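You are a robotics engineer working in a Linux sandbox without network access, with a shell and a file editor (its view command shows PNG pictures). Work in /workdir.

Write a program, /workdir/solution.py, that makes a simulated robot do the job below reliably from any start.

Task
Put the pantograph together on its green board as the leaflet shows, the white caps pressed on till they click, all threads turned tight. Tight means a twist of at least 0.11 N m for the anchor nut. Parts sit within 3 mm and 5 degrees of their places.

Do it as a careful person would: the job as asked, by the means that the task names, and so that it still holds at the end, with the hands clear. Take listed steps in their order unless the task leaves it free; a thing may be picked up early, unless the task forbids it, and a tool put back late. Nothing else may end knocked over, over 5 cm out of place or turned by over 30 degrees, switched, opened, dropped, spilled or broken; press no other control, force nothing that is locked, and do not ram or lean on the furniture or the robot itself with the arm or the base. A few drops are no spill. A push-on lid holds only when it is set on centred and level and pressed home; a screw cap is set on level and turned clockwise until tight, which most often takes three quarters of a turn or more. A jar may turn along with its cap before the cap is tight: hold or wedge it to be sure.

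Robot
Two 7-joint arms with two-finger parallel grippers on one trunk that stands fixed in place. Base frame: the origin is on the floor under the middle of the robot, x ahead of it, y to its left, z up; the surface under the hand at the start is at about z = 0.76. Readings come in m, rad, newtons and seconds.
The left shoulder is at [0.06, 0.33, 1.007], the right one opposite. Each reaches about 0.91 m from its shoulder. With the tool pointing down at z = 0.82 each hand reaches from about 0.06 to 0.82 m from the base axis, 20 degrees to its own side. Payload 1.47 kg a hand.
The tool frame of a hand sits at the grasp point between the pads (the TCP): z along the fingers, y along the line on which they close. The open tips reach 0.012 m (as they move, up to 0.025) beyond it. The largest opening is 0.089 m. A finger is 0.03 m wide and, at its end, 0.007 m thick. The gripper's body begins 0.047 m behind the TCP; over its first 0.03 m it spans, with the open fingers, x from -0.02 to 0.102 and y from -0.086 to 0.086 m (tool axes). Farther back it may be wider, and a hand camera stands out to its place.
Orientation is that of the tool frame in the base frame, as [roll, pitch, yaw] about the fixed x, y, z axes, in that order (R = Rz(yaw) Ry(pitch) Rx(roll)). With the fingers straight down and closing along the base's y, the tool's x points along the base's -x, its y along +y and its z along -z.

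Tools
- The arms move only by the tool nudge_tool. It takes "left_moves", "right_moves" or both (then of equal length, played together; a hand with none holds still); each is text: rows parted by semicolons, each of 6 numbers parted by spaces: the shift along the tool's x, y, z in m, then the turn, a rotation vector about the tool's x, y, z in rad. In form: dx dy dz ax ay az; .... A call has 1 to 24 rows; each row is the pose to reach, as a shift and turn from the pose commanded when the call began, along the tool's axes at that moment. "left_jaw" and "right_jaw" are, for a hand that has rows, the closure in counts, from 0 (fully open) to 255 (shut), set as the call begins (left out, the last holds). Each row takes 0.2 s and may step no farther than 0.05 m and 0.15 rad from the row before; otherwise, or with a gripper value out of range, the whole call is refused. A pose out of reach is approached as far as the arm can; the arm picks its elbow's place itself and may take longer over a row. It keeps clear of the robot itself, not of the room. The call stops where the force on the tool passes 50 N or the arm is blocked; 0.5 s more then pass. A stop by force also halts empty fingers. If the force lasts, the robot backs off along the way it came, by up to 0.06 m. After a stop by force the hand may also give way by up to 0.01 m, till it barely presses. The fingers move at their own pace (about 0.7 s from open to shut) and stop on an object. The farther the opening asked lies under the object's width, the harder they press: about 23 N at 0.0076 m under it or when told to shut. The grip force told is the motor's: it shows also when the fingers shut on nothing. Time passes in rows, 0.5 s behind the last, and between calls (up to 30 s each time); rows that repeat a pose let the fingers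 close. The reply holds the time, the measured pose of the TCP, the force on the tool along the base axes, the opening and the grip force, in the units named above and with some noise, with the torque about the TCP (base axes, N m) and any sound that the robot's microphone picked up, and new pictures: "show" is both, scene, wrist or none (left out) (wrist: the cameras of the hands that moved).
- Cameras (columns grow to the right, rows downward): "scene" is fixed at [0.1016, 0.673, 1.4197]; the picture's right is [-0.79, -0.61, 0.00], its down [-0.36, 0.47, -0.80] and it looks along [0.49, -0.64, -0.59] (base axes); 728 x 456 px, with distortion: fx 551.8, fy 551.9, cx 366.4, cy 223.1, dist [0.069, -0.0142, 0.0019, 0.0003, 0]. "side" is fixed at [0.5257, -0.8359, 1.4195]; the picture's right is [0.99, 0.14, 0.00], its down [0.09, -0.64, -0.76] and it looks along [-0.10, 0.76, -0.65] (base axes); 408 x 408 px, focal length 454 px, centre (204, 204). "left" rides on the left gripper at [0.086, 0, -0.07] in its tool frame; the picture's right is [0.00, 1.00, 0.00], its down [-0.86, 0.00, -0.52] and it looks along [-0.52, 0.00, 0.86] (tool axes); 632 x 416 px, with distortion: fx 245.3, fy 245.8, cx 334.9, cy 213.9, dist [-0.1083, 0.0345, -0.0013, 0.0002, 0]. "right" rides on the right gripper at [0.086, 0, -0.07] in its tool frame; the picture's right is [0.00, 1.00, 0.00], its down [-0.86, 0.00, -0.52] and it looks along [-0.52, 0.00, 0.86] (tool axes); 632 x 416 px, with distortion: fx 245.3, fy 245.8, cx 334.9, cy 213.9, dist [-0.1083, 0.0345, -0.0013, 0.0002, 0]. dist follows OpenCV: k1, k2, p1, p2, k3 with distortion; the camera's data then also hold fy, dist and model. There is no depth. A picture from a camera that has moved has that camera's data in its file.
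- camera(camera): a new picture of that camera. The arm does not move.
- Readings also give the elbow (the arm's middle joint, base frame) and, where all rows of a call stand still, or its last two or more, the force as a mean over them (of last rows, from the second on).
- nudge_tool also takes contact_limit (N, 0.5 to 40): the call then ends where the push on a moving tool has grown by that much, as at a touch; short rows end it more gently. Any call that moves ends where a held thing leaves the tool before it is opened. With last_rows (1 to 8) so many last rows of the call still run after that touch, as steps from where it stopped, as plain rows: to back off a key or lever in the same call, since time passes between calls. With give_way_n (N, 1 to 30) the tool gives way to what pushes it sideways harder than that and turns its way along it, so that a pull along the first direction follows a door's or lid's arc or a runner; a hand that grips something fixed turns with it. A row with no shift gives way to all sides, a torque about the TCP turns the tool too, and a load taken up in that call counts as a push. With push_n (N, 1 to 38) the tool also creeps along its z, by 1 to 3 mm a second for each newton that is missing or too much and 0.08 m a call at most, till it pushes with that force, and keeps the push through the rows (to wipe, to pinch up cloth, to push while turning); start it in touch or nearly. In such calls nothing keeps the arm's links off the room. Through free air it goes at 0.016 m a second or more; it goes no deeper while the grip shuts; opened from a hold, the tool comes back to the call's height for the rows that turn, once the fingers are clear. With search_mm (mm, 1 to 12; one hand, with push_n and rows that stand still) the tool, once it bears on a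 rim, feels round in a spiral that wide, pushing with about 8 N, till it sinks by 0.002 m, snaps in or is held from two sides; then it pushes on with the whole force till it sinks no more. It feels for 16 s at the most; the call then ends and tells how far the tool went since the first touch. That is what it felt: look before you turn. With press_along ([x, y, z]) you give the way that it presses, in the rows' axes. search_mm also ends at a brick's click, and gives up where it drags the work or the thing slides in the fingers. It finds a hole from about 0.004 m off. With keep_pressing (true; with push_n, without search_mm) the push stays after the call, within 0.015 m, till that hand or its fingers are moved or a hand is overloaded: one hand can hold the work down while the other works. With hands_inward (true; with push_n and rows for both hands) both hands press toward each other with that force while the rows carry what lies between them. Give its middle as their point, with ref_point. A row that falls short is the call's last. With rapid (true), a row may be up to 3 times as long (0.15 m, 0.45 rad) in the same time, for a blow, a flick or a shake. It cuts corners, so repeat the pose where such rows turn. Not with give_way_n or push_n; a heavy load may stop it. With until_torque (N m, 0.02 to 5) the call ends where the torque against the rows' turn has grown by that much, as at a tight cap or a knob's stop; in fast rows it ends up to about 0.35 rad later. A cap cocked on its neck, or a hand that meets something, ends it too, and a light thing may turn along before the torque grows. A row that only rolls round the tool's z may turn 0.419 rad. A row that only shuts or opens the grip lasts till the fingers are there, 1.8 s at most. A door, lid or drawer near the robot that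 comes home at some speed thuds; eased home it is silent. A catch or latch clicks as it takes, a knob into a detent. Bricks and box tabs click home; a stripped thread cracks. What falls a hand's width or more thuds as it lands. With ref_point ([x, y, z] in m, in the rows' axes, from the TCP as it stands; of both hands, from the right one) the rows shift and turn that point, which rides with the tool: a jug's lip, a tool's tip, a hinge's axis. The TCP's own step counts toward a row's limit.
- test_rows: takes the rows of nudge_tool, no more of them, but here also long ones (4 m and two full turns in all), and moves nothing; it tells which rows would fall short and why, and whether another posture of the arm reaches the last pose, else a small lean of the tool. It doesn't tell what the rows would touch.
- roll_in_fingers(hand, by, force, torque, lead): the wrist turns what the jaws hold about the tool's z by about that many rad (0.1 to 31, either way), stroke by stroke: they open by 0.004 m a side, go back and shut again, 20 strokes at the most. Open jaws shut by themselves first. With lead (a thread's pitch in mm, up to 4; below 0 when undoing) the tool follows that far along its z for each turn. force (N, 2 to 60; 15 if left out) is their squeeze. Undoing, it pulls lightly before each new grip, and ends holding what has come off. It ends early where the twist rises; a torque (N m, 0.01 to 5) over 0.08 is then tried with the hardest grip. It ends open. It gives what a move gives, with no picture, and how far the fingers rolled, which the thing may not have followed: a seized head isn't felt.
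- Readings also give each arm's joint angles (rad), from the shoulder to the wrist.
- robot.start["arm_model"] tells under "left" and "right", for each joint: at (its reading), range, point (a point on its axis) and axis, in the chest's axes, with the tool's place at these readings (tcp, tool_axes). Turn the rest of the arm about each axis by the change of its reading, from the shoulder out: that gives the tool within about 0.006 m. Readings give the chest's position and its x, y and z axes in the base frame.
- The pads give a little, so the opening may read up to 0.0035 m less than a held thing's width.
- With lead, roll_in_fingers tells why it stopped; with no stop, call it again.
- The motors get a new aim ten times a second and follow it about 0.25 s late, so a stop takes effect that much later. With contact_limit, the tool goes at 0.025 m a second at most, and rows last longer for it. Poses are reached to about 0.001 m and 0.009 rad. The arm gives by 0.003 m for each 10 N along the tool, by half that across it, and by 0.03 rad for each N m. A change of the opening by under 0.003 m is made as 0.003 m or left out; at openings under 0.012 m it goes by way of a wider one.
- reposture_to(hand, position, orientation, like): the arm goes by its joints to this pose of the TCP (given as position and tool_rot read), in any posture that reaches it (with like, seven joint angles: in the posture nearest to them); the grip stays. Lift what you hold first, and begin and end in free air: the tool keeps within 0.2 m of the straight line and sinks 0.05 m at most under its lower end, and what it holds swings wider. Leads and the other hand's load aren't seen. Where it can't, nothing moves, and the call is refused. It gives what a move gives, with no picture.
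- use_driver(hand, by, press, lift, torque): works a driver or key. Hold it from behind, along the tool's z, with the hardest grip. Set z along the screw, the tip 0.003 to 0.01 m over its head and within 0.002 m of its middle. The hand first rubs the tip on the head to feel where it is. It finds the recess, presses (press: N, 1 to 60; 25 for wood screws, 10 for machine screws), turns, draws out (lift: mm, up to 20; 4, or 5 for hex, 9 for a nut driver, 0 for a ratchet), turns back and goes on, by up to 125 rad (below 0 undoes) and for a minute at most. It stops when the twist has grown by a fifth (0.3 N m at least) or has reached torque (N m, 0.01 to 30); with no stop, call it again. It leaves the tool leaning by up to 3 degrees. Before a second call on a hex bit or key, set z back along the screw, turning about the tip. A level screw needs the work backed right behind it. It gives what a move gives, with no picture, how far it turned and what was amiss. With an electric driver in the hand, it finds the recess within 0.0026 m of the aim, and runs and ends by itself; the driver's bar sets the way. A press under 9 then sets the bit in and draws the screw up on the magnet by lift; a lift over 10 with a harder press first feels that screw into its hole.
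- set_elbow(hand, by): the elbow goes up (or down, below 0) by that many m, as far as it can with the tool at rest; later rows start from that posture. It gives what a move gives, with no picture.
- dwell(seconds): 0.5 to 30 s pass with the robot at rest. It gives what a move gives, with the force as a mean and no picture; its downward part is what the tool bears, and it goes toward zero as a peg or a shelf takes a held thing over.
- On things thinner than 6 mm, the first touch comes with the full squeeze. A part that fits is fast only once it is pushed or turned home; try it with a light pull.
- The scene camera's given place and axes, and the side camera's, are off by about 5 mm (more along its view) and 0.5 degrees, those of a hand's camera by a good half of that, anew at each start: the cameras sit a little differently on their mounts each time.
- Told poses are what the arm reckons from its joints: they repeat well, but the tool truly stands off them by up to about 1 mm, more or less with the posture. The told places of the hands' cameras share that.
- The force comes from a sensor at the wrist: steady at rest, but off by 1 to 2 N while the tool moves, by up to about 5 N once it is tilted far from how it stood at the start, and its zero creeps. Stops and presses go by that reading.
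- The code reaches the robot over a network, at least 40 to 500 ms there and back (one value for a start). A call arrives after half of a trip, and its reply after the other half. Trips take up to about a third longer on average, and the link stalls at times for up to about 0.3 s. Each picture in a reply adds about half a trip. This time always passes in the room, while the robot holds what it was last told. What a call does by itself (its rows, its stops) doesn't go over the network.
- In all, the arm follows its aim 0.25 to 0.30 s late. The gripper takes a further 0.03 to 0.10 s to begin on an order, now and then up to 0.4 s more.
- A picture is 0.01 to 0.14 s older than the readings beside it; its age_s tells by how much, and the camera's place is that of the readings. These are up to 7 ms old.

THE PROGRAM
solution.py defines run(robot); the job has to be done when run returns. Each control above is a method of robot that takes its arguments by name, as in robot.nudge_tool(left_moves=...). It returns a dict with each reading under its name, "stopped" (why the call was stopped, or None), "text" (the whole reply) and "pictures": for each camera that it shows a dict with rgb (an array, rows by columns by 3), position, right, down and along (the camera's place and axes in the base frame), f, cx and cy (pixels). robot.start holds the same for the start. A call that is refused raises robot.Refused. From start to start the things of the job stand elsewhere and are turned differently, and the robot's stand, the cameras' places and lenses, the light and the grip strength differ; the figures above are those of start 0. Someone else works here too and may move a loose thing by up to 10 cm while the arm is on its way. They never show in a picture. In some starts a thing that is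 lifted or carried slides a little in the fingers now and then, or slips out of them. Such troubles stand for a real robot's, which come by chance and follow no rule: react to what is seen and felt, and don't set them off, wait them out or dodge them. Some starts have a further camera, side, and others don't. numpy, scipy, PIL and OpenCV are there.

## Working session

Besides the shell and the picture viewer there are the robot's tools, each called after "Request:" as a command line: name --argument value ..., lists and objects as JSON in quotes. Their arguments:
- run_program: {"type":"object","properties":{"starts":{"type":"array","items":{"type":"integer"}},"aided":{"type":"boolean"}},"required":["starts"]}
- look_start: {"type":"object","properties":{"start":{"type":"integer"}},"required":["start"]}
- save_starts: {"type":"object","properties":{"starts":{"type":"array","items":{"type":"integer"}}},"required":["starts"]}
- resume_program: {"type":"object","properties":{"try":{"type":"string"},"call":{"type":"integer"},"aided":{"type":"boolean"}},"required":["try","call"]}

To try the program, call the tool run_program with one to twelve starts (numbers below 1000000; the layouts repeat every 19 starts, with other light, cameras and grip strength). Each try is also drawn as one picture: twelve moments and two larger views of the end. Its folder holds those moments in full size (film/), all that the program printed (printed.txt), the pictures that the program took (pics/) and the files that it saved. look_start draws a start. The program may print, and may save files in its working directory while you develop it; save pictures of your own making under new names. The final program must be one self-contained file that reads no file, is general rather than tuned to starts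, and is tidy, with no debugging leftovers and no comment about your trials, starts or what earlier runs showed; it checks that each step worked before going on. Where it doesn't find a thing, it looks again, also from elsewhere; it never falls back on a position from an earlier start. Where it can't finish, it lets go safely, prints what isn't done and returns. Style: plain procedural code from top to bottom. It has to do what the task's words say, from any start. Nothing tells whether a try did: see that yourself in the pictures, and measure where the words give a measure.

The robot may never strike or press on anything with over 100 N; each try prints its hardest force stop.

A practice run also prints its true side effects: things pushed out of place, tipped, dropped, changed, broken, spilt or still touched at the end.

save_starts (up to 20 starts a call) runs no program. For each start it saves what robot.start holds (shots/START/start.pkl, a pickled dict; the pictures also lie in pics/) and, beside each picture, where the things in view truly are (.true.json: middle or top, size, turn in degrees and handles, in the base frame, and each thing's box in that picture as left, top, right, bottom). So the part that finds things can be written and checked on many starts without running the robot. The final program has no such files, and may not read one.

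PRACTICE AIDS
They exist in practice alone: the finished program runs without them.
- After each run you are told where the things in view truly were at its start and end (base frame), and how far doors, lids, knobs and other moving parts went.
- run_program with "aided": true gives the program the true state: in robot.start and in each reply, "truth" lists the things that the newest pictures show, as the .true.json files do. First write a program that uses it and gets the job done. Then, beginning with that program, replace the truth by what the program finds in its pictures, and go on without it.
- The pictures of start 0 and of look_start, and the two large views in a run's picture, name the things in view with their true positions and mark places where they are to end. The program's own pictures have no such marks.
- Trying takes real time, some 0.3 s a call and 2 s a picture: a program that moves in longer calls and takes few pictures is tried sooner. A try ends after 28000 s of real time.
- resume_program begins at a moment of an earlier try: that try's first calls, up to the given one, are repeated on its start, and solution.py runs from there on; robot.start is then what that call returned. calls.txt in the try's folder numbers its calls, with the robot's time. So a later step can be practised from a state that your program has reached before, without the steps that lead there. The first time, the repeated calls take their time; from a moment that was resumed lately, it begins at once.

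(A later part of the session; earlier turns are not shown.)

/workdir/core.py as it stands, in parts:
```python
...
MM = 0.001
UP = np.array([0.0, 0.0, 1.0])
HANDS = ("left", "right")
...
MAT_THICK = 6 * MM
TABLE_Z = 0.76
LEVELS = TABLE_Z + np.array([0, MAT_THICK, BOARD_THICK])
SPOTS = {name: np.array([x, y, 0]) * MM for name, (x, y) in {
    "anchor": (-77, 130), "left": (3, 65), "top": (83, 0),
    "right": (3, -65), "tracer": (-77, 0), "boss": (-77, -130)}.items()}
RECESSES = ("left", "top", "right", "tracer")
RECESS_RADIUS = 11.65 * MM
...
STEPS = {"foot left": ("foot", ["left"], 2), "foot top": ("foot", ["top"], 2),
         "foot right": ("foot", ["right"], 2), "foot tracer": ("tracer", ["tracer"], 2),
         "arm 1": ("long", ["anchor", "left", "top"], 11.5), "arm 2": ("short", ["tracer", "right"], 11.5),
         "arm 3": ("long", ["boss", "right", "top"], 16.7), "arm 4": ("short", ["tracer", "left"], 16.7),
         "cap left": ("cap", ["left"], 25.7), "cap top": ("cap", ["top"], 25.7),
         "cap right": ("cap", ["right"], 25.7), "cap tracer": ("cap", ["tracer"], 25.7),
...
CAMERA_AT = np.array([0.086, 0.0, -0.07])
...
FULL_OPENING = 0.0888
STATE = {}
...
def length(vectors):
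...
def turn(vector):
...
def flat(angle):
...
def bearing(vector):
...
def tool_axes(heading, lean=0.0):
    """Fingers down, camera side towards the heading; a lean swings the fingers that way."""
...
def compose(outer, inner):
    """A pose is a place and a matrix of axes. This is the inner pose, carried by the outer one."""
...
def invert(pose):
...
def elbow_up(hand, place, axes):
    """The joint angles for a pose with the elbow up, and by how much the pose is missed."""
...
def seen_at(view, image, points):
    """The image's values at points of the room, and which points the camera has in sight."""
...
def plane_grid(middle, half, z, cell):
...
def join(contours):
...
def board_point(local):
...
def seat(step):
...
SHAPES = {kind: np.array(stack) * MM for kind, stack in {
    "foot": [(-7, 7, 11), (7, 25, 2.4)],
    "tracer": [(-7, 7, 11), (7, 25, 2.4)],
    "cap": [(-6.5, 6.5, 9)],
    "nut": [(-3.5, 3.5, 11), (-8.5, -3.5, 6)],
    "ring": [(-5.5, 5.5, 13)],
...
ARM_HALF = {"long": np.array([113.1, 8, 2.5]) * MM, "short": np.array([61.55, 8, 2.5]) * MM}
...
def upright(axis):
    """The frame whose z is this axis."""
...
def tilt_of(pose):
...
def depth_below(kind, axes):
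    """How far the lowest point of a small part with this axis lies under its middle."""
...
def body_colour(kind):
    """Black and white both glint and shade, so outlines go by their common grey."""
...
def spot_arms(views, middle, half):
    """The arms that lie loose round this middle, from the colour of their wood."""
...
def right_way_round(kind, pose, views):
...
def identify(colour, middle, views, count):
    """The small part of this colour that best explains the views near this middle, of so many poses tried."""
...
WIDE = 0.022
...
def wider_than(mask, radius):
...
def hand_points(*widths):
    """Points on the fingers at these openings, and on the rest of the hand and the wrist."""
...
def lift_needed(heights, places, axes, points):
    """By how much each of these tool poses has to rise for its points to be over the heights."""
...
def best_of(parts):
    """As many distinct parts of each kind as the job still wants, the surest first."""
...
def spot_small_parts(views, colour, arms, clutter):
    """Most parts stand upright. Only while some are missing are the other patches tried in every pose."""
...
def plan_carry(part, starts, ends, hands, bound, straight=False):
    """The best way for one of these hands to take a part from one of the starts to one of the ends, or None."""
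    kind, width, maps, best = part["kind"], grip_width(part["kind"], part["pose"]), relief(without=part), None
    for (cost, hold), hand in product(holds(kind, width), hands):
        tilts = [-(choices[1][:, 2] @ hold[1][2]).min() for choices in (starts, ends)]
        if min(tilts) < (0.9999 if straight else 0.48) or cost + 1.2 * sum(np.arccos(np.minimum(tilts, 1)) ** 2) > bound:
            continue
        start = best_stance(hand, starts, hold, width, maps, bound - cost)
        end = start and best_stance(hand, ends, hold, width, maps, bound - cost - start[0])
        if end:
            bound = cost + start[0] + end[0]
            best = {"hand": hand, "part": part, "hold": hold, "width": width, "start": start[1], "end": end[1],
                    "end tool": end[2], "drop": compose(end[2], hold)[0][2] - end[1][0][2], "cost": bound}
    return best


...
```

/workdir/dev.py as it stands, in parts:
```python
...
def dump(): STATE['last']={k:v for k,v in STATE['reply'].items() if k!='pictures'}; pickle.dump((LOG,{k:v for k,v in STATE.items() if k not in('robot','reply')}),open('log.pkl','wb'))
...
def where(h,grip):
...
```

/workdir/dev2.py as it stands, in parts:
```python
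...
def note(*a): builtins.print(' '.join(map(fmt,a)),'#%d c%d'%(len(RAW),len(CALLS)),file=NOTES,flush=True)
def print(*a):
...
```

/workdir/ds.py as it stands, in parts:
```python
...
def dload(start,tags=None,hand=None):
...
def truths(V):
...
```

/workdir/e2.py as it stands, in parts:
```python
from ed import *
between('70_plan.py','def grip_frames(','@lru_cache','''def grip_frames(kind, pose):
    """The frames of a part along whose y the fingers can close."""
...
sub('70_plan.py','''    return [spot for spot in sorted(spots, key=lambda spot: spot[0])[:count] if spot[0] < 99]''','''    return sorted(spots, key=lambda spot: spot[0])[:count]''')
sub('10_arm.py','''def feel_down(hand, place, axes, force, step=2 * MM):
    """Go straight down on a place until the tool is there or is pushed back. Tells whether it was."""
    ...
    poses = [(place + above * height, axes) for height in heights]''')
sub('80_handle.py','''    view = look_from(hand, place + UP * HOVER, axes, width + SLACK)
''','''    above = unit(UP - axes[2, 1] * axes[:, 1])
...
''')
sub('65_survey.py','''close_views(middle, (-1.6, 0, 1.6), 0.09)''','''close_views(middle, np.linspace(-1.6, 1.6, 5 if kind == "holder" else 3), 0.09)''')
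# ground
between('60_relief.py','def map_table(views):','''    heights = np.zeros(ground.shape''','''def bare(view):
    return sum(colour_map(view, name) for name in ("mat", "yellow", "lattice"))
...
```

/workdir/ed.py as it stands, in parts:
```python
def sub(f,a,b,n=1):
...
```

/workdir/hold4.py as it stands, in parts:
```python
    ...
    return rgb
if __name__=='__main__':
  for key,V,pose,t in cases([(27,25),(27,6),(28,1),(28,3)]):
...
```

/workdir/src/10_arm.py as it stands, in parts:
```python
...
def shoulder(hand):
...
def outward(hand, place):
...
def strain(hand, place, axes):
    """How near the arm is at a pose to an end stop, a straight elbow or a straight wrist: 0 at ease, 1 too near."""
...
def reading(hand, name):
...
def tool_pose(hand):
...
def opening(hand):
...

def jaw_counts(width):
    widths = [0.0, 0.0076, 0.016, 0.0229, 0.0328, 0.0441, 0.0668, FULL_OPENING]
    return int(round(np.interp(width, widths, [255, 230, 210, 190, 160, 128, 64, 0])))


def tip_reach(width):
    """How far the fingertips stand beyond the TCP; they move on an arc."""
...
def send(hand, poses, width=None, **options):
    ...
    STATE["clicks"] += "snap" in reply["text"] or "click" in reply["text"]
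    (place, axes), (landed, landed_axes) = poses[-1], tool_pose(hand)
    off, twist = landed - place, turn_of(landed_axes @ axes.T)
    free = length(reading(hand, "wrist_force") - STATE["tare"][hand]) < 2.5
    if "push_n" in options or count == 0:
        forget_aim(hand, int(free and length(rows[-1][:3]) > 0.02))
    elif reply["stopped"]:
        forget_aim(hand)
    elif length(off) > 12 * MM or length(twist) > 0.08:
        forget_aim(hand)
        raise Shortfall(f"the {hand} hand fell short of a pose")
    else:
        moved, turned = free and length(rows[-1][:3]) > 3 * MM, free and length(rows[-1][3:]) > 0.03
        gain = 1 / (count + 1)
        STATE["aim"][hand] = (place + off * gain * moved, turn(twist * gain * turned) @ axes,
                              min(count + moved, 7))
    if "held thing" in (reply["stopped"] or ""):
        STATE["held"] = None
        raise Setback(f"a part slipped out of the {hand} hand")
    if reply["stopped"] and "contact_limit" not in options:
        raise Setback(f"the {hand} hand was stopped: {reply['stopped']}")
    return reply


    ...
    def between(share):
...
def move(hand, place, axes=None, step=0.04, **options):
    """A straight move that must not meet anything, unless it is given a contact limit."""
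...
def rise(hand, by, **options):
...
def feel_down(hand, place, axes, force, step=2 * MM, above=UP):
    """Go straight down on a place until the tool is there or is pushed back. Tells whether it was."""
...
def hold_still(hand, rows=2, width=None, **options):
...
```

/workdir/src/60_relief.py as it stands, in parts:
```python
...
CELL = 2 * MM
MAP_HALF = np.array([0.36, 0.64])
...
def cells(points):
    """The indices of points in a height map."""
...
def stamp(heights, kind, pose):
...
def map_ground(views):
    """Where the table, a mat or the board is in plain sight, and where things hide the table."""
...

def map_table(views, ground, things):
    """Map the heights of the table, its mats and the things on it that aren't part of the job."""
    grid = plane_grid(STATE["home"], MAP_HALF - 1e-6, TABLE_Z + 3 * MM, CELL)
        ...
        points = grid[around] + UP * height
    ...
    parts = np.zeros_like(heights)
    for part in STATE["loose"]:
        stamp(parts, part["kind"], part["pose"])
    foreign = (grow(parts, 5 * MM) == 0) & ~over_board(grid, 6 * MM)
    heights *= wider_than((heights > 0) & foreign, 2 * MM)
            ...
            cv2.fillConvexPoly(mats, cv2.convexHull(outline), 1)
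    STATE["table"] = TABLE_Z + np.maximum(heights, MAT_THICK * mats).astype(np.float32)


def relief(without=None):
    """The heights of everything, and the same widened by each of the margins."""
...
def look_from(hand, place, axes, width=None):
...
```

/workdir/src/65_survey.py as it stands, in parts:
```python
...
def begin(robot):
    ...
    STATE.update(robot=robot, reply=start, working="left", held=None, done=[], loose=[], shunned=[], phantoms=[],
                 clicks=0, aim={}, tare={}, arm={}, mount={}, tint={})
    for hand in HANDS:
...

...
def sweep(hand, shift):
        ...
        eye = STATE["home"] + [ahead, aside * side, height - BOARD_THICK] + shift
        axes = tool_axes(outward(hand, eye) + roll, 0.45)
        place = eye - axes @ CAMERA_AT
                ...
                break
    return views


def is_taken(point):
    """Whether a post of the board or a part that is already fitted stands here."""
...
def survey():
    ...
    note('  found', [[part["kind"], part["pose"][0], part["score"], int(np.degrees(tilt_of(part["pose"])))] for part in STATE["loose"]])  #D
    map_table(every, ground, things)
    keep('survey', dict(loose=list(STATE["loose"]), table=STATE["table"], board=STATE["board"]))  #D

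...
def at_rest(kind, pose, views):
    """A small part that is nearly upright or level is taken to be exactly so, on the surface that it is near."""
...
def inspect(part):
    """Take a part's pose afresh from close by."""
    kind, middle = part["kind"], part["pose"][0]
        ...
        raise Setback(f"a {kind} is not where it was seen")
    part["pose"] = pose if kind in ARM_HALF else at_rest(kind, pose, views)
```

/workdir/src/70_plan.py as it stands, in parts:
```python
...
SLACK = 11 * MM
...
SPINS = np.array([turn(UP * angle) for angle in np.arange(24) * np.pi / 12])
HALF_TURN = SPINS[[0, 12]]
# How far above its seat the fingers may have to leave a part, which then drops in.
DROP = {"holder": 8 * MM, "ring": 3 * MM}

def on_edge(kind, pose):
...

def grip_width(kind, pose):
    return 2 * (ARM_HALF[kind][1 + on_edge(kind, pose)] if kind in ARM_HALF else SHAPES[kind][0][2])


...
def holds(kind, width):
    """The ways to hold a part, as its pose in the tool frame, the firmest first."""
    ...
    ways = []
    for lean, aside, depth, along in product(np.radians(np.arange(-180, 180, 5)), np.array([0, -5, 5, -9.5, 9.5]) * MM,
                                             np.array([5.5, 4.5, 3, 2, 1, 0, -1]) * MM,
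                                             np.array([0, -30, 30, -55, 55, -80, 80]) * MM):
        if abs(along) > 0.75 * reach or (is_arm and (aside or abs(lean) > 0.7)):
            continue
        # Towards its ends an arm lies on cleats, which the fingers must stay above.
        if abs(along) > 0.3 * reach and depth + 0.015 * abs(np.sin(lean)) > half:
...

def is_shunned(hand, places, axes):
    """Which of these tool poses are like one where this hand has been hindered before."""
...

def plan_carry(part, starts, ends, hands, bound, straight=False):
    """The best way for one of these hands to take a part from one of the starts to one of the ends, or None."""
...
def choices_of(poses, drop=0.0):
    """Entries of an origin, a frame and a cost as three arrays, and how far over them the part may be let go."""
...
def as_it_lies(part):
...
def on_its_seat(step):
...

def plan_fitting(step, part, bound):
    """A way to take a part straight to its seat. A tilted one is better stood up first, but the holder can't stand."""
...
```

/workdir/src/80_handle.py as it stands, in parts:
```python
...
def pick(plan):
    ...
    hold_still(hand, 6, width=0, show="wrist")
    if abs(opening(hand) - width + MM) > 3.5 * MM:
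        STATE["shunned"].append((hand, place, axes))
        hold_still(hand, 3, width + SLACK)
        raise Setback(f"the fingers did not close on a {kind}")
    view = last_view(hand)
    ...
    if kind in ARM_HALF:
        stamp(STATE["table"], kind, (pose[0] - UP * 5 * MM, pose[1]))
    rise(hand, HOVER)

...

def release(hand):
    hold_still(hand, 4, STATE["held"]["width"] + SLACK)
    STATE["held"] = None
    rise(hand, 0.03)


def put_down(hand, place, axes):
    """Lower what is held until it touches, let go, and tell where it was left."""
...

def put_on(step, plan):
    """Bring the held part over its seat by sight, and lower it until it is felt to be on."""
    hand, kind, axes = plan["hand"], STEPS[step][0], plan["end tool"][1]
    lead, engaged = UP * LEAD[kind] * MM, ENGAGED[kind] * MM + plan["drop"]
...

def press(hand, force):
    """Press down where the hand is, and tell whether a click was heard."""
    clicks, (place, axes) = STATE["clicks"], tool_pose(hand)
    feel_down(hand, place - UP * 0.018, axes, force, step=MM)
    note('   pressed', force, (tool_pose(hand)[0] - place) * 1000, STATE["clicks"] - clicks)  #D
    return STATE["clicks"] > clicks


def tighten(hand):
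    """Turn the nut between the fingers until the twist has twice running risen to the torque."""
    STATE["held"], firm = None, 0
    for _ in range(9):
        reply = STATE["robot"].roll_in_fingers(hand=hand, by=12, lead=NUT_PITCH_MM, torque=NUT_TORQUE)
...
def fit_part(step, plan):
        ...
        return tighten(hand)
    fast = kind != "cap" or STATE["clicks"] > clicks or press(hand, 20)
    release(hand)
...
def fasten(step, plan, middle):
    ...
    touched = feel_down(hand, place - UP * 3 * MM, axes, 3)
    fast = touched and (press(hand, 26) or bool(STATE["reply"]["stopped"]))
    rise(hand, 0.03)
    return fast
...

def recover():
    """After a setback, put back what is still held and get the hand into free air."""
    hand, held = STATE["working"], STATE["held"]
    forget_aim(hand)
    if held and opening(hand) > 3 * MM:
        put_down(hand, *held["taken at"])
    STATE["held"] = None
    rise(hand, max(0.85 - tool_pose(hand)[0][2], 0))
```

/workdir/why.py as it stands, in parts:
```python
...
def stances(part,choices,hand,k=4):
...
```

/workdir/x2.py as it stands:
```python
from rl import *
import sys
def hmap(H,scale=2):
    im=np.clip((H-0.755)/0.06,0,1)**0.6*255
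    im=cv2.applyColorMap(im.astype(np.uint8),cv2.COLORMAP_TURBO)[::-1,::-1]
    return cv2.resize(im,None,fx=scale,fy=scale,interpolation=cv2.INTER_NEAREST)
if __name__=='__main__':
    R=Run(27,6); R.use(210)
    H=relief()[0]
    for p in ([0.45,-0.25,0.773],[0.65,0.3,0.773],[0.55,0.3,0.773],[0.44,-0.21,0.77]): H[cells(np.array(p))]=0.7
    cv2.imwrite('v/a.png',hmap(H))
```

```bash
cd /workdir && cp -r src src_029 && cat > e1.py <<'E'
from ed import *
# ---- send: no shortfall under a push that was asked for; a slip also shows in the opening
sub('10_arm.py','''    elif length(off) > 12 * MM or length(twist) > 0.08:
''','''    elif (length(off) > 12 * MM or length(twist) > 0.08) and (free or "contact_limit" not in options):
''')
sub('10_arm.py','''    if "held thing" in (reply["stopped"] or ""):
''','''    if STATE["held"] and ("held thing" in (reply["stopped"] or "") or not closed_on(hand, STATE["held"]["width"])):
''')
sub('10_arm.py','''def jaw_counts(width):''','''def closed_on(hand, width):
    """Whether the fingers stand as they do on a thing of this width, with their pads giving a little."""
    return abs(opening(hand) - width + MM) < 3.5 * MM


def jaw_counts(width):''')
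sub('80_handle.py','''    if abs(opening(hand) - width + MM) > 3.5 * MM:
        STATE["shunned"].append((hand, place, axes))
        hold_still(hand, 3, width + SLACK)
''','''    if not closed_on(hand, width):
        STATE["shunned"].append((hand, place, axes))
''')
sub('80_handle.py','''        stamp(STATE["table"], kind, (pose[0] - UP * 5 * MM, pose[1]))
''','''        STATE["cleats"].append((kind, (pose[0] - UP * 5 * MM, pose[1])))
''')
between('80_handle.py','def release(hand):','def put_down','''def release(hand):
    STATE["held"] = None
    hold_still(hand, 4, opening(hand) + SLACK + MM)
    rise(hand, 0.03)


''')
between('80_handle.py','def press(hand, force):','def tighten','''def press(hand, force):
    """Press down where the hand is, and tell whether a click was heard."""
    clicks, (place, axes) = STATE["clicks"], tool_pose(hand)
    if not feel_down(hand, place - UP * 0.025, axes, force, step=1.25 * MM):
        move(hand, tool_pose(hand)[0], axes, step=5 * MM, contact_limit=force)
    note('   pressed', force, (tool_pose(hand)[0] - place) * 1000, STATE["clicks"] - clicks)  #D
    return STATE["clicks"] > clicks


''')
sub('80_handle.py','''    STATE["held"], firm = None, 0
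''','''    firm = 0
''')
sub('80_handle.py','''    put_on(step, plan)
    if kind''','''    put_on(step, plan)
    STATE["held"] = None
    if kind''')
sub('80_handle.py','press(hand, 20)','press(hand, 24)')
sub('80_handle.py','''    fast = touched and (press(hand, 26) or bool(STATE["reply"]["stopped"]))
''','''    fast = touched and (press(hand, 29) or bool(STATE["reply"]["stopped"]))
''')
between('80_handle.py','def recover():',None,'''def recover():
    """After a setback, put back what is still held, let go of anything else, and get the hand into free air."""
    hand = STATE["working"]
    if STATE["held"]:
        put_down(hand, *STATE["held"]["taken at"])
    elif reading(hand, "gripper_force") > 5:
        release(hand)
    rise(hand, max(0.85 - tool_pose(hand)[0][2], 0))


''')
# ---- the map
sub('60_relief.py','''def map_table(views, ground, things):
    """Map the heights''','''def map_table(views, ground, things):
    """The heights''')
sub('60_relief.py','''    STATE["table"] = TABLE_Z + np.maximum(heights, MAT_THICK * mats).astype(np.float32)
''','''    return TABLE_Z + np.maximum(heights, MAT_THICK * mats).astype(np.float32)
''')
sub('60_relief.py','''    for part in STATE["loose"]:
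        if part is not without:
''','''    for kind, pose in STATE["cleats"]:
        stamp(heights, kind, pose)
    for part in STATE["loose"]:
        if part is not without:
''')
sub('65_survey.py','''                 clicks=0,''','''                 cleats=[], clicks=0,''')
between('65_survey.py','''        axes = tool_axes(outward(hand, eye) + roll, 0.45)''','''    return views


def is_taken''','''        inward = flat(outward(hand, eye)) * np.sign(0.53 - length(eye - shoulder(hand)))
        for away, lean in product(np.arange(0, 0.15, 0.02), (0.45, 0.25, 0.65, 0.05)):
            axes = tool_axes(outward(hand, eye) + roll, lean)
            place = eye + away * inward - axes @ CAMERA_AT
            if strain(hand, place, axes) < 1:
                views.append(look_from(hand, place, axes, FULL_OPENING))
                break
''')
sub('65_survey.py','''    map_table(every, ground, things)
''','''    STATE["table"], STATE["views"] = map_table(every, ground, things), every
    for view in every:
        view.pop("edges", None)
''')
sub('65_survey.py','''    part["pose"] = pose if kind in ARM_HALF else at_rest(kind, pose, views)
''','''    part["pose"] = pose if kind in ARM_HALF else at_rest(kind, pose, views)
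    if kind in SHAPES:
        views = STATE["views"] + views
        closer = map_table(views, *map_ground(views))
        STATE["table"] = np.where(STATE["table"] > LEVELS[2], np.minimum(closer, STATE["table"]), STATE["table"])
''')
sub('65_survey.py','''    """Take a part's pose afresh from close by."""''','''    """Take a part's pose afresh from close by, and with it what stands round it."""''')
# ---- planning
sub('70_plan.py','''def grip_width(kind, pose):
    return 2 * (ARM_HALF[kind][1 + on_edge(kind, pose)] if kind in ARM_HALF else SHAPES[kind][0][2])
''','''def lies_askew(part):
    """Whether an arm is on its edge, or a small part not upright. The holder can't stand at all."""
    kind, pose = part["kind"], part["pose"]
    return on_edge(kind, pose) if kind in ARM_HALF else kind == "holder" or tilt_of(pose) > 0.01
''')
sub('70_plan.py','''def is_shunned(''','''def grips(part, manner):
    """The width at which a part is gripped, and the holds. The nut must be held "straight" to be turned.
    A lying part can also be taken by its "faces", above any pin that sticks out of them."""
    kind = part["kind"]
    if manner == "faces":
        width, over = 2 * SHAPES[kind][0][1], SHAPES[kind][1:, 2].max(initial=-4 * MM) + MM
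        return width, [(10 * abs(aside), (np.array([aside, 0, tip_reach(width) + over]), turn([side * np.pi / 2, 0, 0])))
                       for aside, side in product(ASIDE, (1, -1))]
    width = 2 * (ARM_HALF[kind][1 + on_edge(kind, part["pose"])] if kind in ARM_HALF else SHAPES[kind][0][2])
    return width, [(cost, hold) for cost, hold in holds(kind, width)
                   if manner != "straight" or (hold[0][0] == 0 and hold[1][2, 2] < -0.9999)]


def is_shunned(''')
sub('70_plan.py','''HALF_TURN = SPINS[[0, 12]]
''','''HALF_TURN = SPINS[[0, 12]]
ASIDE = np.array([0, -5, 5, -9.5, 9.5]) * MM
''')
sub('70_plan.py','''np.array([0, -5, 5, -9.5, 9.5]) * MM,
                                             np.array([5.5''','''ASIDE,
                                             np.array([5.5''')
between('70_plan.py','def plan_carry(','            continue\n        start =','''def plan_carry(part, starts, ends, hands, bound, manner=None):
    """The best way for one of these hands to take a part from one of the starts to one of the ends, or None."""
    (width, ways), maps, best = grips(part, manner), relief(without=part), None
    for (cost, hold), hand in product(ways, hands):
        tilts = [-(choices[1][:, 2] @ hold[1][2]).min() for choices in (starts, ends)]
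        if min(tilts) < 0.48 or cost + 1.2 * sum(np.arccos(np.minimum(tilts, 1)) ** 2) > bound:
''')
between('70_plan.py','def plan_fitting(',None,'''def manner_for(kind):
    return "straight" if kind == "nut" else None


def plan_fitting(step, part, bound):
    """A way to take a part straight to its seat. One that lies askew is better stood up first, if it can stand."""
    if lies_askew(part) and part["kind"] != "holder":
        return None
    return plan_carry(part, as_it_lies(part), on_its_seat(step), HANDS, bound, manner_for(part["kind"]))


def free_spots(step, part, hands, count):
    """A few poses on the mats and the board with room for this part, near it and in these hands' reach.
    An arm needs only its middle borne."""
    kind, heights = part["kind"], relief(without=part)[0]
    stamp(heights, STEPS[step][0], seat(step))
    grid = plane_grid(STATE["home"], MAP_HALF - 1e-6, 0, CELL)
    for name in RECESSES:
        heights[length((grid - board_point(SPOTS[name]))[..., :2]) < RECESS_RADIUS] += MM
    spots = []
    for level in LEVELS[1:]:
        borne, room = (ndimage.distance_transform_edt(free) * CELL
                       for free in (np.abs(heights - level) < 0.3 * MM, heights < level + 0.3 * MM))
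        points = (grid + UP * level)[::2, ::2][borne[::2, ::2] > 5 * MM]
        for spin in turn(UP * bearing(STATE["board"][1][:, 0])) @ SPINS[:12 if kind in ARM_HALF else 1]:
            if kind in ARM_HALF:
                line = points[:, None] + np.linspace(-1, 1, 21)[:, None] * (ARM_HALF[kind][0] - 0.008) * spin[:, 0]
                clear = np.minimum(room[cells(line)].min(1) - 0.008, borne[cells(line[:, 6:-6])].min(1))
            else:
                clear = borne[cells(points)] - (0.018 if kind == "holder" else SHAPES[kind][0][2])
            costs = 25 * np.maximum(0.024 - clear, 0) + 0.5 * length(points - part["pose"][0]) + 99 * (clear < 4 * MM)
            for hand in hands:
                costs += 6 * np.maximum(np.abs(length((points - shoulder(hand))[:, :2]) - 0.51) - 0.14, 0)
            for _ in range(count if len(points) else 0):
                index = costs.argmin()
                spots.append((costs[index], points[index], spin))
                costs[length(points - points[index]) < 0.035] = np.inf
    return sorted(spots, key=lambda spot: spot[0])[:count]


def nearer_hand(point):
    return min(HANDS, key=lambda hand: length(point - shoulder(hand)))


def put_aside(step, part, hands, tilts, count):
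    """Poses in which to leave a part on some free spots, at each of these tilts."""
    kind, poses = part["kind"], []
    for (cost, point, spin), tilt in product(free_spots(step, part, hands, count), {*tilts, *np.negative(tilts)}):
        if kind in ARM_HALF:
            height = ARM_HALF[kind][1 if tilt else 2]
            poses += [(point + UP * height, frame, cost) for frame in spin @ HALF_TURN @ turn([tilt, 0, 0])]
        else:
            poses += [(point + UP * depth_below(kind, frame[:, 2]), frame, cost + abs(tilt) - min(tilts))
                      for frame in SPINS[::1 + (len(tilts) > 1)] @ turn([0, tilt, 0])]
    return choices_of(poses, 9 * MM)


def stood_up(step, part, hands):
    """A part that is let go a little tilted rights itself, and so does an arm that was on its edge."""
    kind = part["kind"]
    tilts = [0.5 * lies_askew(part)] if kind in ARM_HALF else [0, 0.26] if kind == "nut" else [0, 0.26, 0.44]
    return put_aside(step, part, hands, tilts, 3)


def plan_laying_ready(step, part, hand):
    """A way to leave a part where this hand can go on with it. If it lies askew, that hand will lean far
    over as it takes it, so it must then also have room for that and point the right way."""
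    kind, askew = part["kind"], lies_askew(part)
    rests = put_aside(step, part, {hand, nearer_hand(part["pose"][0])}, [np.pi / 2 * askew], 7)
    goal, manner = on_its_seat("holder" if kind == "holder" else step), manner_for(kind)
    if askew and kind != "holder":
        goal, manner = stood_up(step, part, {hand}), None
    for _ in range(3):
        later = plan_carry(part, (*rests[:3], 0), goal, [hand], 6, manner)
        if not later:
            break
        origin, frame = later["start"]
        ends = choices_of(((origin, way, later["cost"]) for way in frame @ (HALF_TURN if kind in ARM_HALF else SPINS)), rests[3])
        for first in (None, "faces")[:1 + askew]:
            if plan := plan_carry(part, as_it_lies(part), ends, HANDS, 12, first):
                return plan
        rests[2][length(rests[0] - origin) < 0.02] += 99
    return None


def plan_set_down(step, part):
    """A way to stand a part up or to clear it off this step's seat, or else to lay it ready."""
    kind, plans = part["kind"], []
    if kind != "holder" and (lies_askew(part) or kind != STEPS[step][0]):
        for hand in HANDS:
            ends = stood_up(step, part, {hand, nearer_hand(seat(step)[0]) if kind == "nut" else hand})
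            plans.append(plan_carry(part, as_it_lies(part), ends, [hand], 7))
    if not any(plans) and not on_edge(kind, part["pose"]):
        plans = [plan_laying_ready(step, part, hand) for hand in HANDS]
    return min(filter(None, plans), key=lambda plan: plan["cost"], default=None)


''')
E
python3 e1.py && sed -i 's/k not in(.robot.,.reply.)/k not in("robot","reply","views")/' dev2.py && grep -n '"views"' dev2.py | cut -c1-120; sed -i 's/w=grip_width(part\[.kind.\],part\[.pose.\])/w=grips(part,None)[0]/' why.py; grep -n "grip_width(" src/*
```

```text
40:        pickle.dump((LOG,RAW,{k:v for k,v in STATE.items() if k not in("robot","reply","views")},CALLS),open('log.pkl
```

```bash
cd /workdir && cat > mk.py <<'E'
# cache survey state per layout from the recorded views
from ds import *
import os
os.makedirs('lay',exist_ok=True)
for st in map(int,sys.argv[1:]):
    t0=time.time(); views={}; near={}; tint={}
    for h in HANDS:
        V,L=dload(st,None,h); tint[h]=STATE['tint'][h]
        views[h]=[v for v in V if v['tag']=='survey']+[v for v in V if v['tag']=='cal'][4:5]; near[h]=[v for v in V if v['tag'][0]=='near']
    STATE.update(tint=tint,done=[],loose=[],shunned=[],phantoms=[],cleats=[],working='right',held=None)
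    every=views['left']+views['right']; N=near['left']+near['right']
    T=truths(every+N)
    arms=spot_arms(every,STATE['home'],[0.26,0.52]); ground,things=map_ground(every)
    small=[spot_small_parts(views,c,arms,wider_than(things,WIDE)) for c in ('grey','red','yellow')]
    STATE['loose']=best_of(sum(small,arms))
    table=map_table(every,ground,things)
    for p in STATE['loose']:
        if p['kind'] in ARM_HALF: continue
        vs=sorted(N+every,key=lambda v:length(v['place']-p['pose'][0])+9*(not seen_at(v,v['clear'],p['pose'][0][None])[1][0]))[:5]
        if tilt_of(p['pose'])>0.12 or p['kind'] in('nut','cap'):
            f=identify(body_colour(p['kind']),p['pose'][0],vs,8)
            if f['kind']==p['kind']: p['pose']=right_way_round(p['kind'],f['pose'],vs)
        p['pose']=at_rest(p['kind'],p['pose'],vs)
    allv=every+N; closer=map_table(allv,*map_ground(allv)); table2=np.where(table>LEVELS[2],np.minimum(closer,table),table)
    out={k:STATE[k] for k in('arm','board','home','loose')}; out.update(table=table2,table0=table,truth=T)
    pickle.dump(out,open('lay/%d.pkl'%(st%19),'wb'))
    odd=[(p['kind'],int(np.degrees(tilt_of(p['pose']))),[t['tilt'] for t in T if t['kind']==p['kind'] and length((t['c']-p['pose'][0])[:2])<0.015]) for p in STATE['loose'] if p['kind'] in SHAPES and tilt_of(p['pose'])>0.01]
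    print(st%19,len(STATE['loose']),odd,round(time.time()-t0),flush=True)
E
(python3 mk.py 38 39 40 41 42 43 44 45 46 47 > o1.txt 2>&1 &) ; sleep 3; python3 mk.py 48 49 50 51 52 53 54 55 56 > o2.txt 2>&1; sleep 45; cat o1.txt o2.txt | cut -c1-250
```

```text
0 15 [('holder', 90, [90]), ('cap', 23, [25]), ('foot', 21, [21]), ('nut', 41, [])] 41
1 15 [('holder', 110, [111]), ('cap', 35, [34])] 25
2 15 [('holder', 90, [90])] 20
3 15 [('foot', 24, [26]), ('holder', 90, [90]), ('nut', 46, [45])] 22
4 15 [('holder', 90, [90]), ('foot', 21, [23])] 21
5 15 [('holder', 90, [90]), ('foot', 94, [90])] 25
6 15 [('holder', 89, [90])] 19
7 15 [('tracer', 19, [21]), ('holder', 90, [90]), ('cap', 25, [25])] 20
10 15 [('cap', 89, [90]), ('holder', 89, [90]), ('tracer', 19, [20]), ('nut', 10, [8])] 24
11 15 [('cap', 90, [85]), ('tracer', 18, [18]), ('holder', 90, [90]), ('cap', 30, [30]), ('foot', 29, [29])] 40
12 15 [('tracer', 88, [90]), ('holder', 90, [90])] 21
13 15 [('holder', 89, [90])] 19
14 15 [('holder', 90, [90]), ('ring', 15, [15]), ('tracer', 18, [15])] 22
15 15 [('holder', 90, [90]), ('foot', 19, [20]), ('cap', 24, [24])] 21
Traceback (most recent call last):
  File "/workdir/mk.py", line 8, in <module>
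    V,L=dload(st,None,h); tint[h]=STATE['tint'][h]
        ~~~~~^^^^^^^^^^^
  File "/workdir/ds.py", line 14, in dload
    STATE['board']=L['board '+hand]; STATE['tint']={}
                   ~^^^^^^^^^^^^^^^
KeyError: 'board left'
```

```bash
cd /workdir && python3 mk.py 55 2>&1 | tail -1; python3 mk.py 56 2>&1 | tail -1; tail -2 o1.txt; cat > sim.py <<'E'
from off import *
import sys,time
def load(l):
    STATE.clear(); STATE.update(pickle.load(open('lay/%d.pkl'%l,'rb'))); STATE.update(done=[],shunned=[],phantoms=[],cleats=[],working='right',held=None)
def desc(plan):
    st=compose(plan['start'],invert(plan['hold'])); ang=lambda a:int(round(np.degrees(np.arccos(np.clip(-a[2,2],-1,1)))))
    return '%s%.1f(%d/%d%s%s)'%(plan['hand'][0],plan['cost'],ang(st[1]),ang(plan['end tool'][1]),' d%.0f'%(plan['drop']*1000) if plan['drop']>0.001 else '',' F' if abs(plan['hold'][1][1,2])>0.9 and plan['part']['kind'] in SHAPES else '')
def simulate(l,until=None):
    load(l); out=[]; t0=time.process_time()
    for step in STEPS:
        if step==until: return
        kind=STEPS[step][0]; s=step.replace('foot ','f').replace('cap ','c').replace('arm ','a')[:3]+':'
        for k in range(5):
            ps=[p for p in STATE['loose'] if p['kind']==kind]
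            if not ps: s+='MISSING'; break
            part=max(ps,key=merit)
            plan=plan_fitting(step,part,6 if part.get('laid') else 4); fit=bool(plan)
            plan=plan or plan_set_down(step,part)
            if not plan: s+='NOWAY%s'%np.round(part['pose'][0],3); STATE['loose']=[p for p in STATE['loose'] if p is not part]; break
            STATE['loose']=[p for p in STATE['loose'] if p is not part]
            if kind in ARM_HALF: STATE['cleats'].append((kind,(part['pose'][0]-UP*5*MM,part['pose'][1])))
            if fit:
                if plan['cost']>0.9 or k: s+=desc(plan)
                else: s=''
                break
            o,f=plan['end']; s+='['+desc(plan)+'>%.2f,%.2f]'%tuple(o[:2])
            if kind in SHAPES and tilt_of((o,f))<0.6:
                o=o+UP*(depth_below(kind,UP)-depth_below(kind,f[:,2])); f=np.eye(3)
            STATE['loose'].append(dict(kind=kind,pose=(o,f),score=9,laid=True))
        else: s+='LOOP'
        STATE['done'].append(step)
        if s: out.append(s)
    print(l,'%ds'%(time.process_time()-t0),' '.join(out),flush=True)
if __name__=='__main__':
    for l in sys.argv[1:]: simulate(int(l))
E
(timeout 560 python3 sim.py 0 1 2 3 4 5 6 7 8 9 > o1.txt 2>&1 &) ; sleep 2; timeout 500 python3 sim.py 10 11 12 13 14 15 17 18 > o2.txt 2>&1; sleep 20; cat o1.txt o2.txt | cut -c1-600
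```

```text
17 15 [('holder', 90, [90])] 20
18 15 [('holder', 90, [90])] 17
8 15 [('foot', 20, [21]), ('holder', 90, [90])] 20
9 15 [('holder', 90, [90]), ('cap', 90, [90]), ('foot', 26, [29]), ('ring', 13, [16])] 23
0 92s fto:[r0.5(12/10)>0.66,-0.38]r1.2(0/0) ctr:[r0.5(18/5)>0.58,-0.25]r0.3(0/0) nut:NOWAY[ 0.82 -0.15  0.77] hol:r2.5(55/35 d4)
1 16s fto:r1.1(15/15) ctr:[l0.6(15/5)>0.50,-0.14]l0.3(0/0) hol:l3.9(60/50 d5)
2 43s hol:[r2.8(0/0)>0.52,-0.14]l2.6(50/40 d5)
3 40s fle:[r0.6(4/20)>0.48,-0.42]r0.7(0/0) fto:r1.2(15/15) nut:[l0.7(21/10)>0.50,-0.14]l0.1(0/0) hol:[r2.9(0/0)>0.63,-0.39]r2.6(50/40 d5)
4 20s fle:r1.0(10/10) fto:l1.1(15/15) fri:[r0.6(7/15)>0.57,-0.22]r0.7(0/0) hol:r3.2(35/55 d6)
5 83s fle:r0.9(5/5) fto:r1.2(15/15) fri:[r2.3(15/20)>0.60,0.03][l1.6(15/50)>0.60,0.03]r0.7(0/0) a3:[l1.4(0/0 d3)>0.61,0.04]r0.8(0/0) cto:r0.9(20/20) hol:[r2.6(5/5)>0.71,-0.29]r2.4(55/35 d4)
6 19s hol:r2.7(50/40 d5)
7 17s fto:r1.0(10/10) ftr:[r0.5(15/5)>0.64,-0.43]r0.7(0/0) ctr:[r1.1(18/20)>0.68,-0.44]r0.3(0/0) hol:r2.9(55/35 d4)
8 40s fle:[r0.6(11/15)>0.60,-0.21]r0.7(0/0) fto:r1.0(5/5) hol:[r2.8(0/0 F)>0.57,0.02]l2.6(50/40 d5)
9 33s fto:[l0.6(12/15)>0.41,-0.02]r0.8(0/0) ctr:[r1.9(30/35 d5)>0.54,-0.25]r0.3(0/0) hol:l2.7(45/45 d6) rin:[l0.5(10/10 d1)>0.38,-0.17]l0.2(0/0)
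10 180s ftr:[r0.7(10/20)>0.50,-0.28]r0.7(0/0) ctr:NOWAY[ 0.33 -0.28  0.77] nut:[l0.2(10/0)>0.38,-0.17]r0.1(0/0) hol:[l2.6(0/0)>0.44,-0.18]l2.4(55/35 d4)
11 183s fto:[l0.6(9/5)>0.49,-0.15]l0.8(0/0) ftr:[r0.6(4/15)>0.53,-0.37]r0.7(0/0) cto:[r2.7(20/45 d7)>0.48,-0.28]r0.3(0/0) ctr:NOWAY[ 0.64 -0.43  0.77] hol:[r2.9(0/0)>0.58,0.06]l2.5(55/35 d4)
12 80s ftr:[r3.7(26/25)>0.49,-0.34][r1.5(30/35)>0.49,-0.34]r0.7(0/0) cle:r0.9(15/15) hol:l2.6(55/35)
13 44s fle:r1.2(15/15) fto:r1.5(25/25) ftr:r1.3(20/20) cto:l1.1(20/20) nut:[r0.2(0/0)>0.59,-0.00]l0.1(0/0) hol:[r3.2(15/0)>0.59,0.00]l2.5(55/35 d4)
```

```bash
cd /workdir && (timeout 500 python3 sim.py 14 15 17 18 > o2.txt 2>&1 &); sleep 2; cat > t.py <<'E'
from sim import *
from x2 import hmap
from why import stances
ims=[]
for l,kind,p in ((0,'nut',[0.82,-0.15,0.77]),(10,'cap',[0.33,-0.28,0.77]),(11,'cap',[0.64,-0.43,0.77])):
    load(l); part=min([q for q in STATE['loose'] if q['kind']==kind],key=lambda q:length(q['pose'][0]-p))
    print(l,np.round(part['pose'][0],3),part['pose'][1][:,2],part['score'],[(t['c'],t['tilt']) for t in STATE['truth'] if t['kind']==kind])
    ims.append(cv2.resize(hmap(relief()[0],1),None,fx=1,fy=1))
    for h in HANDS: stances(part,as_it_lies(part),h,3)
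cv2.imwrite('v/a.png',np.concatenate([np.concatenate(ims[:2],1),np.concatenate([ims[2],ims[2]*0],1)],0))
E
python3 t.py | cut -c1-300; sleep 100; cat o2.txt
```

```text
0 [ 0.82 -0.15  0.77] [0.47 0.47 0.74] 0.7743405867803773 [(array([ 0.54, -0.21,  0.77]), 90)]
left 0 []
right 0 []
10 [ 0.33 -0.28  0.77] [-0.98 -0.2   0.  ] 1.1137602961675748 [(array([ 0.59, -0.28,  0.77]), 0), (array([ 0.33, -0.28,  0.77]), 90), (array([ 0.59, -0.2 ,  0.77]), 0), (array([ 0.44, -0.33,  0.77]), 0)]
left 0 []
right 0 []
11 [ 0.64 -0.43  0.77] [ 0.01 -0.51  0.86] 0.9692388611051519 [(array([ 0.41, -0.25,  0.77]), 0), (array([ 0.64, -0.43,  0.77]), 30), (array([ 0.38, -0.33,  0.77]), 85), (array([ 0.43, -0.29,  0.77]), 0), (array([ 0.48, -0.29,  0.77]), 0)]
left 0 []
right 0 []
14 24s fle:l1.3(20/20) fto:l1.4(25/25) fri:r1.0(10/10) ftr:[r1.0(17/15)>0.70,-0.24]r0.8(0/0) cto:r1.5(35/35) hol:l3.3(45/45 d5) rin:[r0.6(11/5)>0.66,-0.24]r0.2(0/0)
15 20s fle:[r0.6(4/15)>0.63,-0.16]r0.7(0/0) ctr:[r0.7(19/5)>0.43,-0.16]r0.3(0/0) hol:r3.7(35/55 d6)
```

View /workdir/v/a.png

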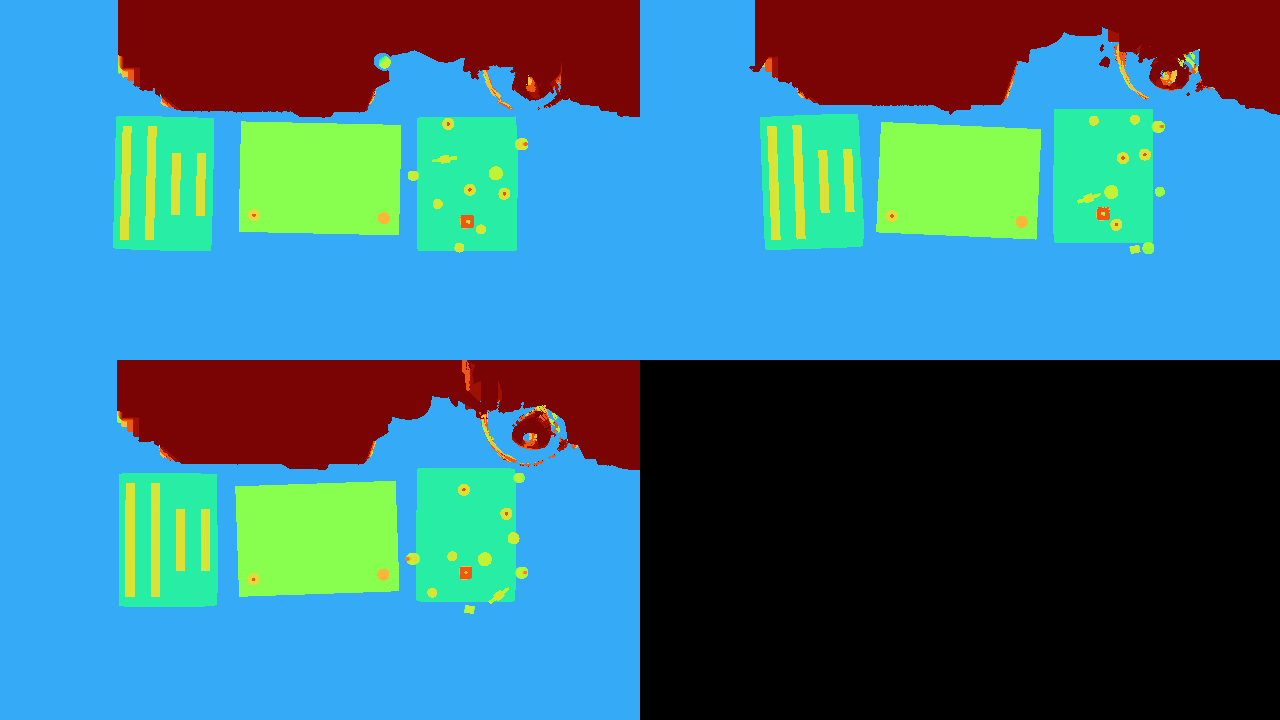

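```bash
cd /workdir && cat o2.txt | tail -2; grep -h "found" runs/028_start0/notes.txt runs/029_start0/notes.txt | grep -o "\[nut[^]]*\] [0-9.]* [0-9]*\]" | sort | uniq -c; cat >> why.py <<'E'
def reasons(part,choices,hand,manner=None,top=6):
    maps=relief(without=part); w,ways=grips(part,manner); out=[]; f,b=hand_points(w,w+SLACK)
    for cost,hold in ways:
        axes=choices[1]@hold[1].T; pl=choices[0]-axes@hold[0]; lean=np.degrees(np.arccos(np.clip(-axes[:,2,2],-1,1))); k=lean<61
        if not k.any(): continue
        axes,pl,lean=axes[k],pl[k],lean[k]
        lf=(lift_needed(maps[1],pl,axes,f)+0.0007)*1000; lb=(lift_needed(maps[1],pl,axes,b)+0.002)*1000
        out+=[(max(a,0)+max(c,0),round(cost,2),round(a,1),round(c,1),int(l),int(np.degrees(bearing(x[:,0]))),p,x) for a,c,l,p,x in zip(lf,lb,lean,pl,axes)]
    out.sort(key=lambda o:o[:2]); print(hand,manner,len(out),'clear',sum(o[0]==0 for o in out))
    for o in out[:top]: print('   ',[float(x) for x in o[1:6]],strain(hand,o[6],o[7]),elbow_up(hand,o[6],o[7])[0])
E
cat > t.py <<'E'
from sim import *
from why import stances,reasons
for l,kind,p in ((10,'cap',[0.33,-0.28,0.77]),(11,'cap',[0.64,-0.43,0.77])):
    load(l); part=min([q for q in STATE['loose'] if q['kind']==kind],key=lambda q:length(q['pose'][0]-p))
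    print(l,part['pose'][0]*1000)
    for m in (None,'faces'): reasons(part,as_it_lies(part),'right',m,4)
    c=cells(part['pose'][0]); H=relief(without=part)[0]
    print(((H[c[0]-15:c[0]+46:5,c[1]-45:c[1]+21:5][::-1,::-1]-0.76)*1000).round().astype(int))
E
python3 t.py | cut -c1-200
```

```text
15 20s fle:[r0.6(4/15)>0.63,-0.16]r0.7(0/0) ctr:[r0.7(19/5)>0.43,-0.16]r0.3(0/0) hol:r3.7(35/55 d6)
17 76s hol:NOWAY[ 0.46 -0.2   0.77]
      1 [nut [0.539 -0.206 0.77] 0.77 86]
      1 [nut [0.54 -0.207 0.77] 0.75 87]
      1 [nut [0.714 -0.006 0.771] 0.76 122]
10 [ 328.07 -283.09  769.  ]
right None 9226 clear 0
    [0.23, 2.2, -35.2, 15.0, 12.0] 1.0 [ 0.33 -0.32 -0.03  2.97 -0.6   0.5   0.62]
    [0.23, 2.2, -35.2, 15.0, -167.0] 1.0 [ 0.33 -0.32 -0.03  2.97 -0.6   0.5  -2.52]
    [0.28, 2.2, -34.8, 15.0, 12.0] 1.0 [ 0.33 -0.34 -0.03  2.99 -0.6   0.51  0.62]
    [0.28, 2.2, -34.8, 15.0, -167.0] 1.0 [ 0.33 -0.34 -0.03  2.99 -0.6   0.51 -2.52]
right faces 90 clear 0
    [0.05, 0.7, -34.0, 0.0, 101.0] 1.0 [ 0.19 -0.29 -0.    2.94 -0.    0.49 -1.58]
    [0.05, 0.7, -34.0, 0.0, -78.0] 1.0 [ 0.19 -0.29 -0.    2.94 -0.    0.49  1.56]
    [0.1, 0.7, -34.0, 0.0, 101.0] 1.0 [ 0.21 -0.29 -0.    2.94 -0.    0.49 -1.56]
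    [0.1, 0.7, -34.0, 0.0, -78.0] 1.0 [ 0.21 -0.29 -0.    2.94 -0.    0.49  1.58]
[[ 6  6  6  6  6  6  6  6  0  0  0  0  0  0]
 [ 6  6  6  6  6  6  6  6  0  0  0  0  0  0]
 [ 6  6  6  6  6  6  6  6  0  0  0  0  0  0]
 [20  6  6  6  6  6  6  6  0  0  0  0  0  0]
 [38 20  6  6  6  6  6  6  0  0  0  0  0  0]
 [20  6  6  6  6  6  6  6  0  0  0  0  0  0]
 [ 6  6  6  6  6  6  6  6  0  0  0  0  0  0]
 [ 6  6  6  6  6  6  6  6  0  0  0  0  0  0]
 [ 0  0  0  0  0  0 14 14  0  0  0  0  0  0]
 [ 0  0  0  0  0  0 13 13  0  0  0  0  0  0]
 [ 0  0  0  0  0  0  0  0  0  0  0  0  0  0]
 [ 0  0  0  0  0  0  0  0  0  0  0  0  0  0]
 [ 0  0  0  0  0  0  0  0  0  0  0  0  0  0]]
11 [ 639.37 -426.55  769.  ]
right None 18082 clear 1
    [0.98, -0.6, -27.6, 24.0, 136.0] 1.0 [-0.46  0.6   0.18  1.77  0.44  0.83 -2.95]
    [0.98, 0.0, -30.8, 16.0, 118.0] 1.0 [-0.37  0.53  0.15  1.9   0.32  0.63 -2.55]
    [0.98, 0.0, -30.8, 16.0, -61.0] 0.0 [-0.37  0.53  0.15  1.9   0.32  0.63  0.59]
    [0.89, 0.3, -26.7, 24.0, 136.0] 1.0 [-0.46  0.6   0.18  1.77  0.44  0.83 -2.95]
right faces 30 clear 0
    [0.0, 17.9, 33.1, 59.0, -179.0] 0.47701900589093427 [ 0.46  0.87 -0.34  1.61 -0.85  1.13 -2.4 ]
    [0.0, 17.9, 33.1, 59.0, 0.0] 0.0 [ 0.46  0.87 -0.34  1.61 -0.85  1.13  0.75]
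    [0.05, 17.9, 33.1, 59.0, 0.0] 0.0 [ 0.45  0.89 -0.34  1.58 -0.85  1.14  0.74]
    [0.05, 17.9, 33.1, 59.0, -179.0] 0.5306398673213422 [ 0.46  0.89 -0.34  1.58 -0.85  1.14 -2.41]
[[ 0  0  0 65 65 65 65 65 65 65 65  0 15  0]
 [ 0  0  0 65 65  0  0 37 65 65 65  0  0  0]
 [ 0  0  0  0 65 51 37 37 65 65 51  0  0 51]
 [ 0  0  0  0  0 37 51 51 51 51  0  0 51 51]
 [25  0  0  0  0  0  0  0  0  0  0  0  0  0]
 [ 0 25 37  0  0  0  0  0  0  0 37  0  0  0]
 [ 0  0  0 37  0  0  0  0 37  0  0  0  0  0]
 [ 0  0  0  0  0  0  0  0  0  0  0  0  0  0]
 [ 6  6  6  6  0  0  0  0  0  0  0  0  0  0]
 [ 6  6  6  6  0  0  0  0  0  0  0  0  0  0]
 [ 6  6  6  6  0  0  0  0  0  0  0  0  0  0]
 [ 6  6  6  6  0  0  0  0  0  0  0  0  0  0]
 [ 6  6  6  6  0  0  0  0  0  0  0  0  0  0]]grep: runs/028_start0/notes.txt: No such file or directory
```

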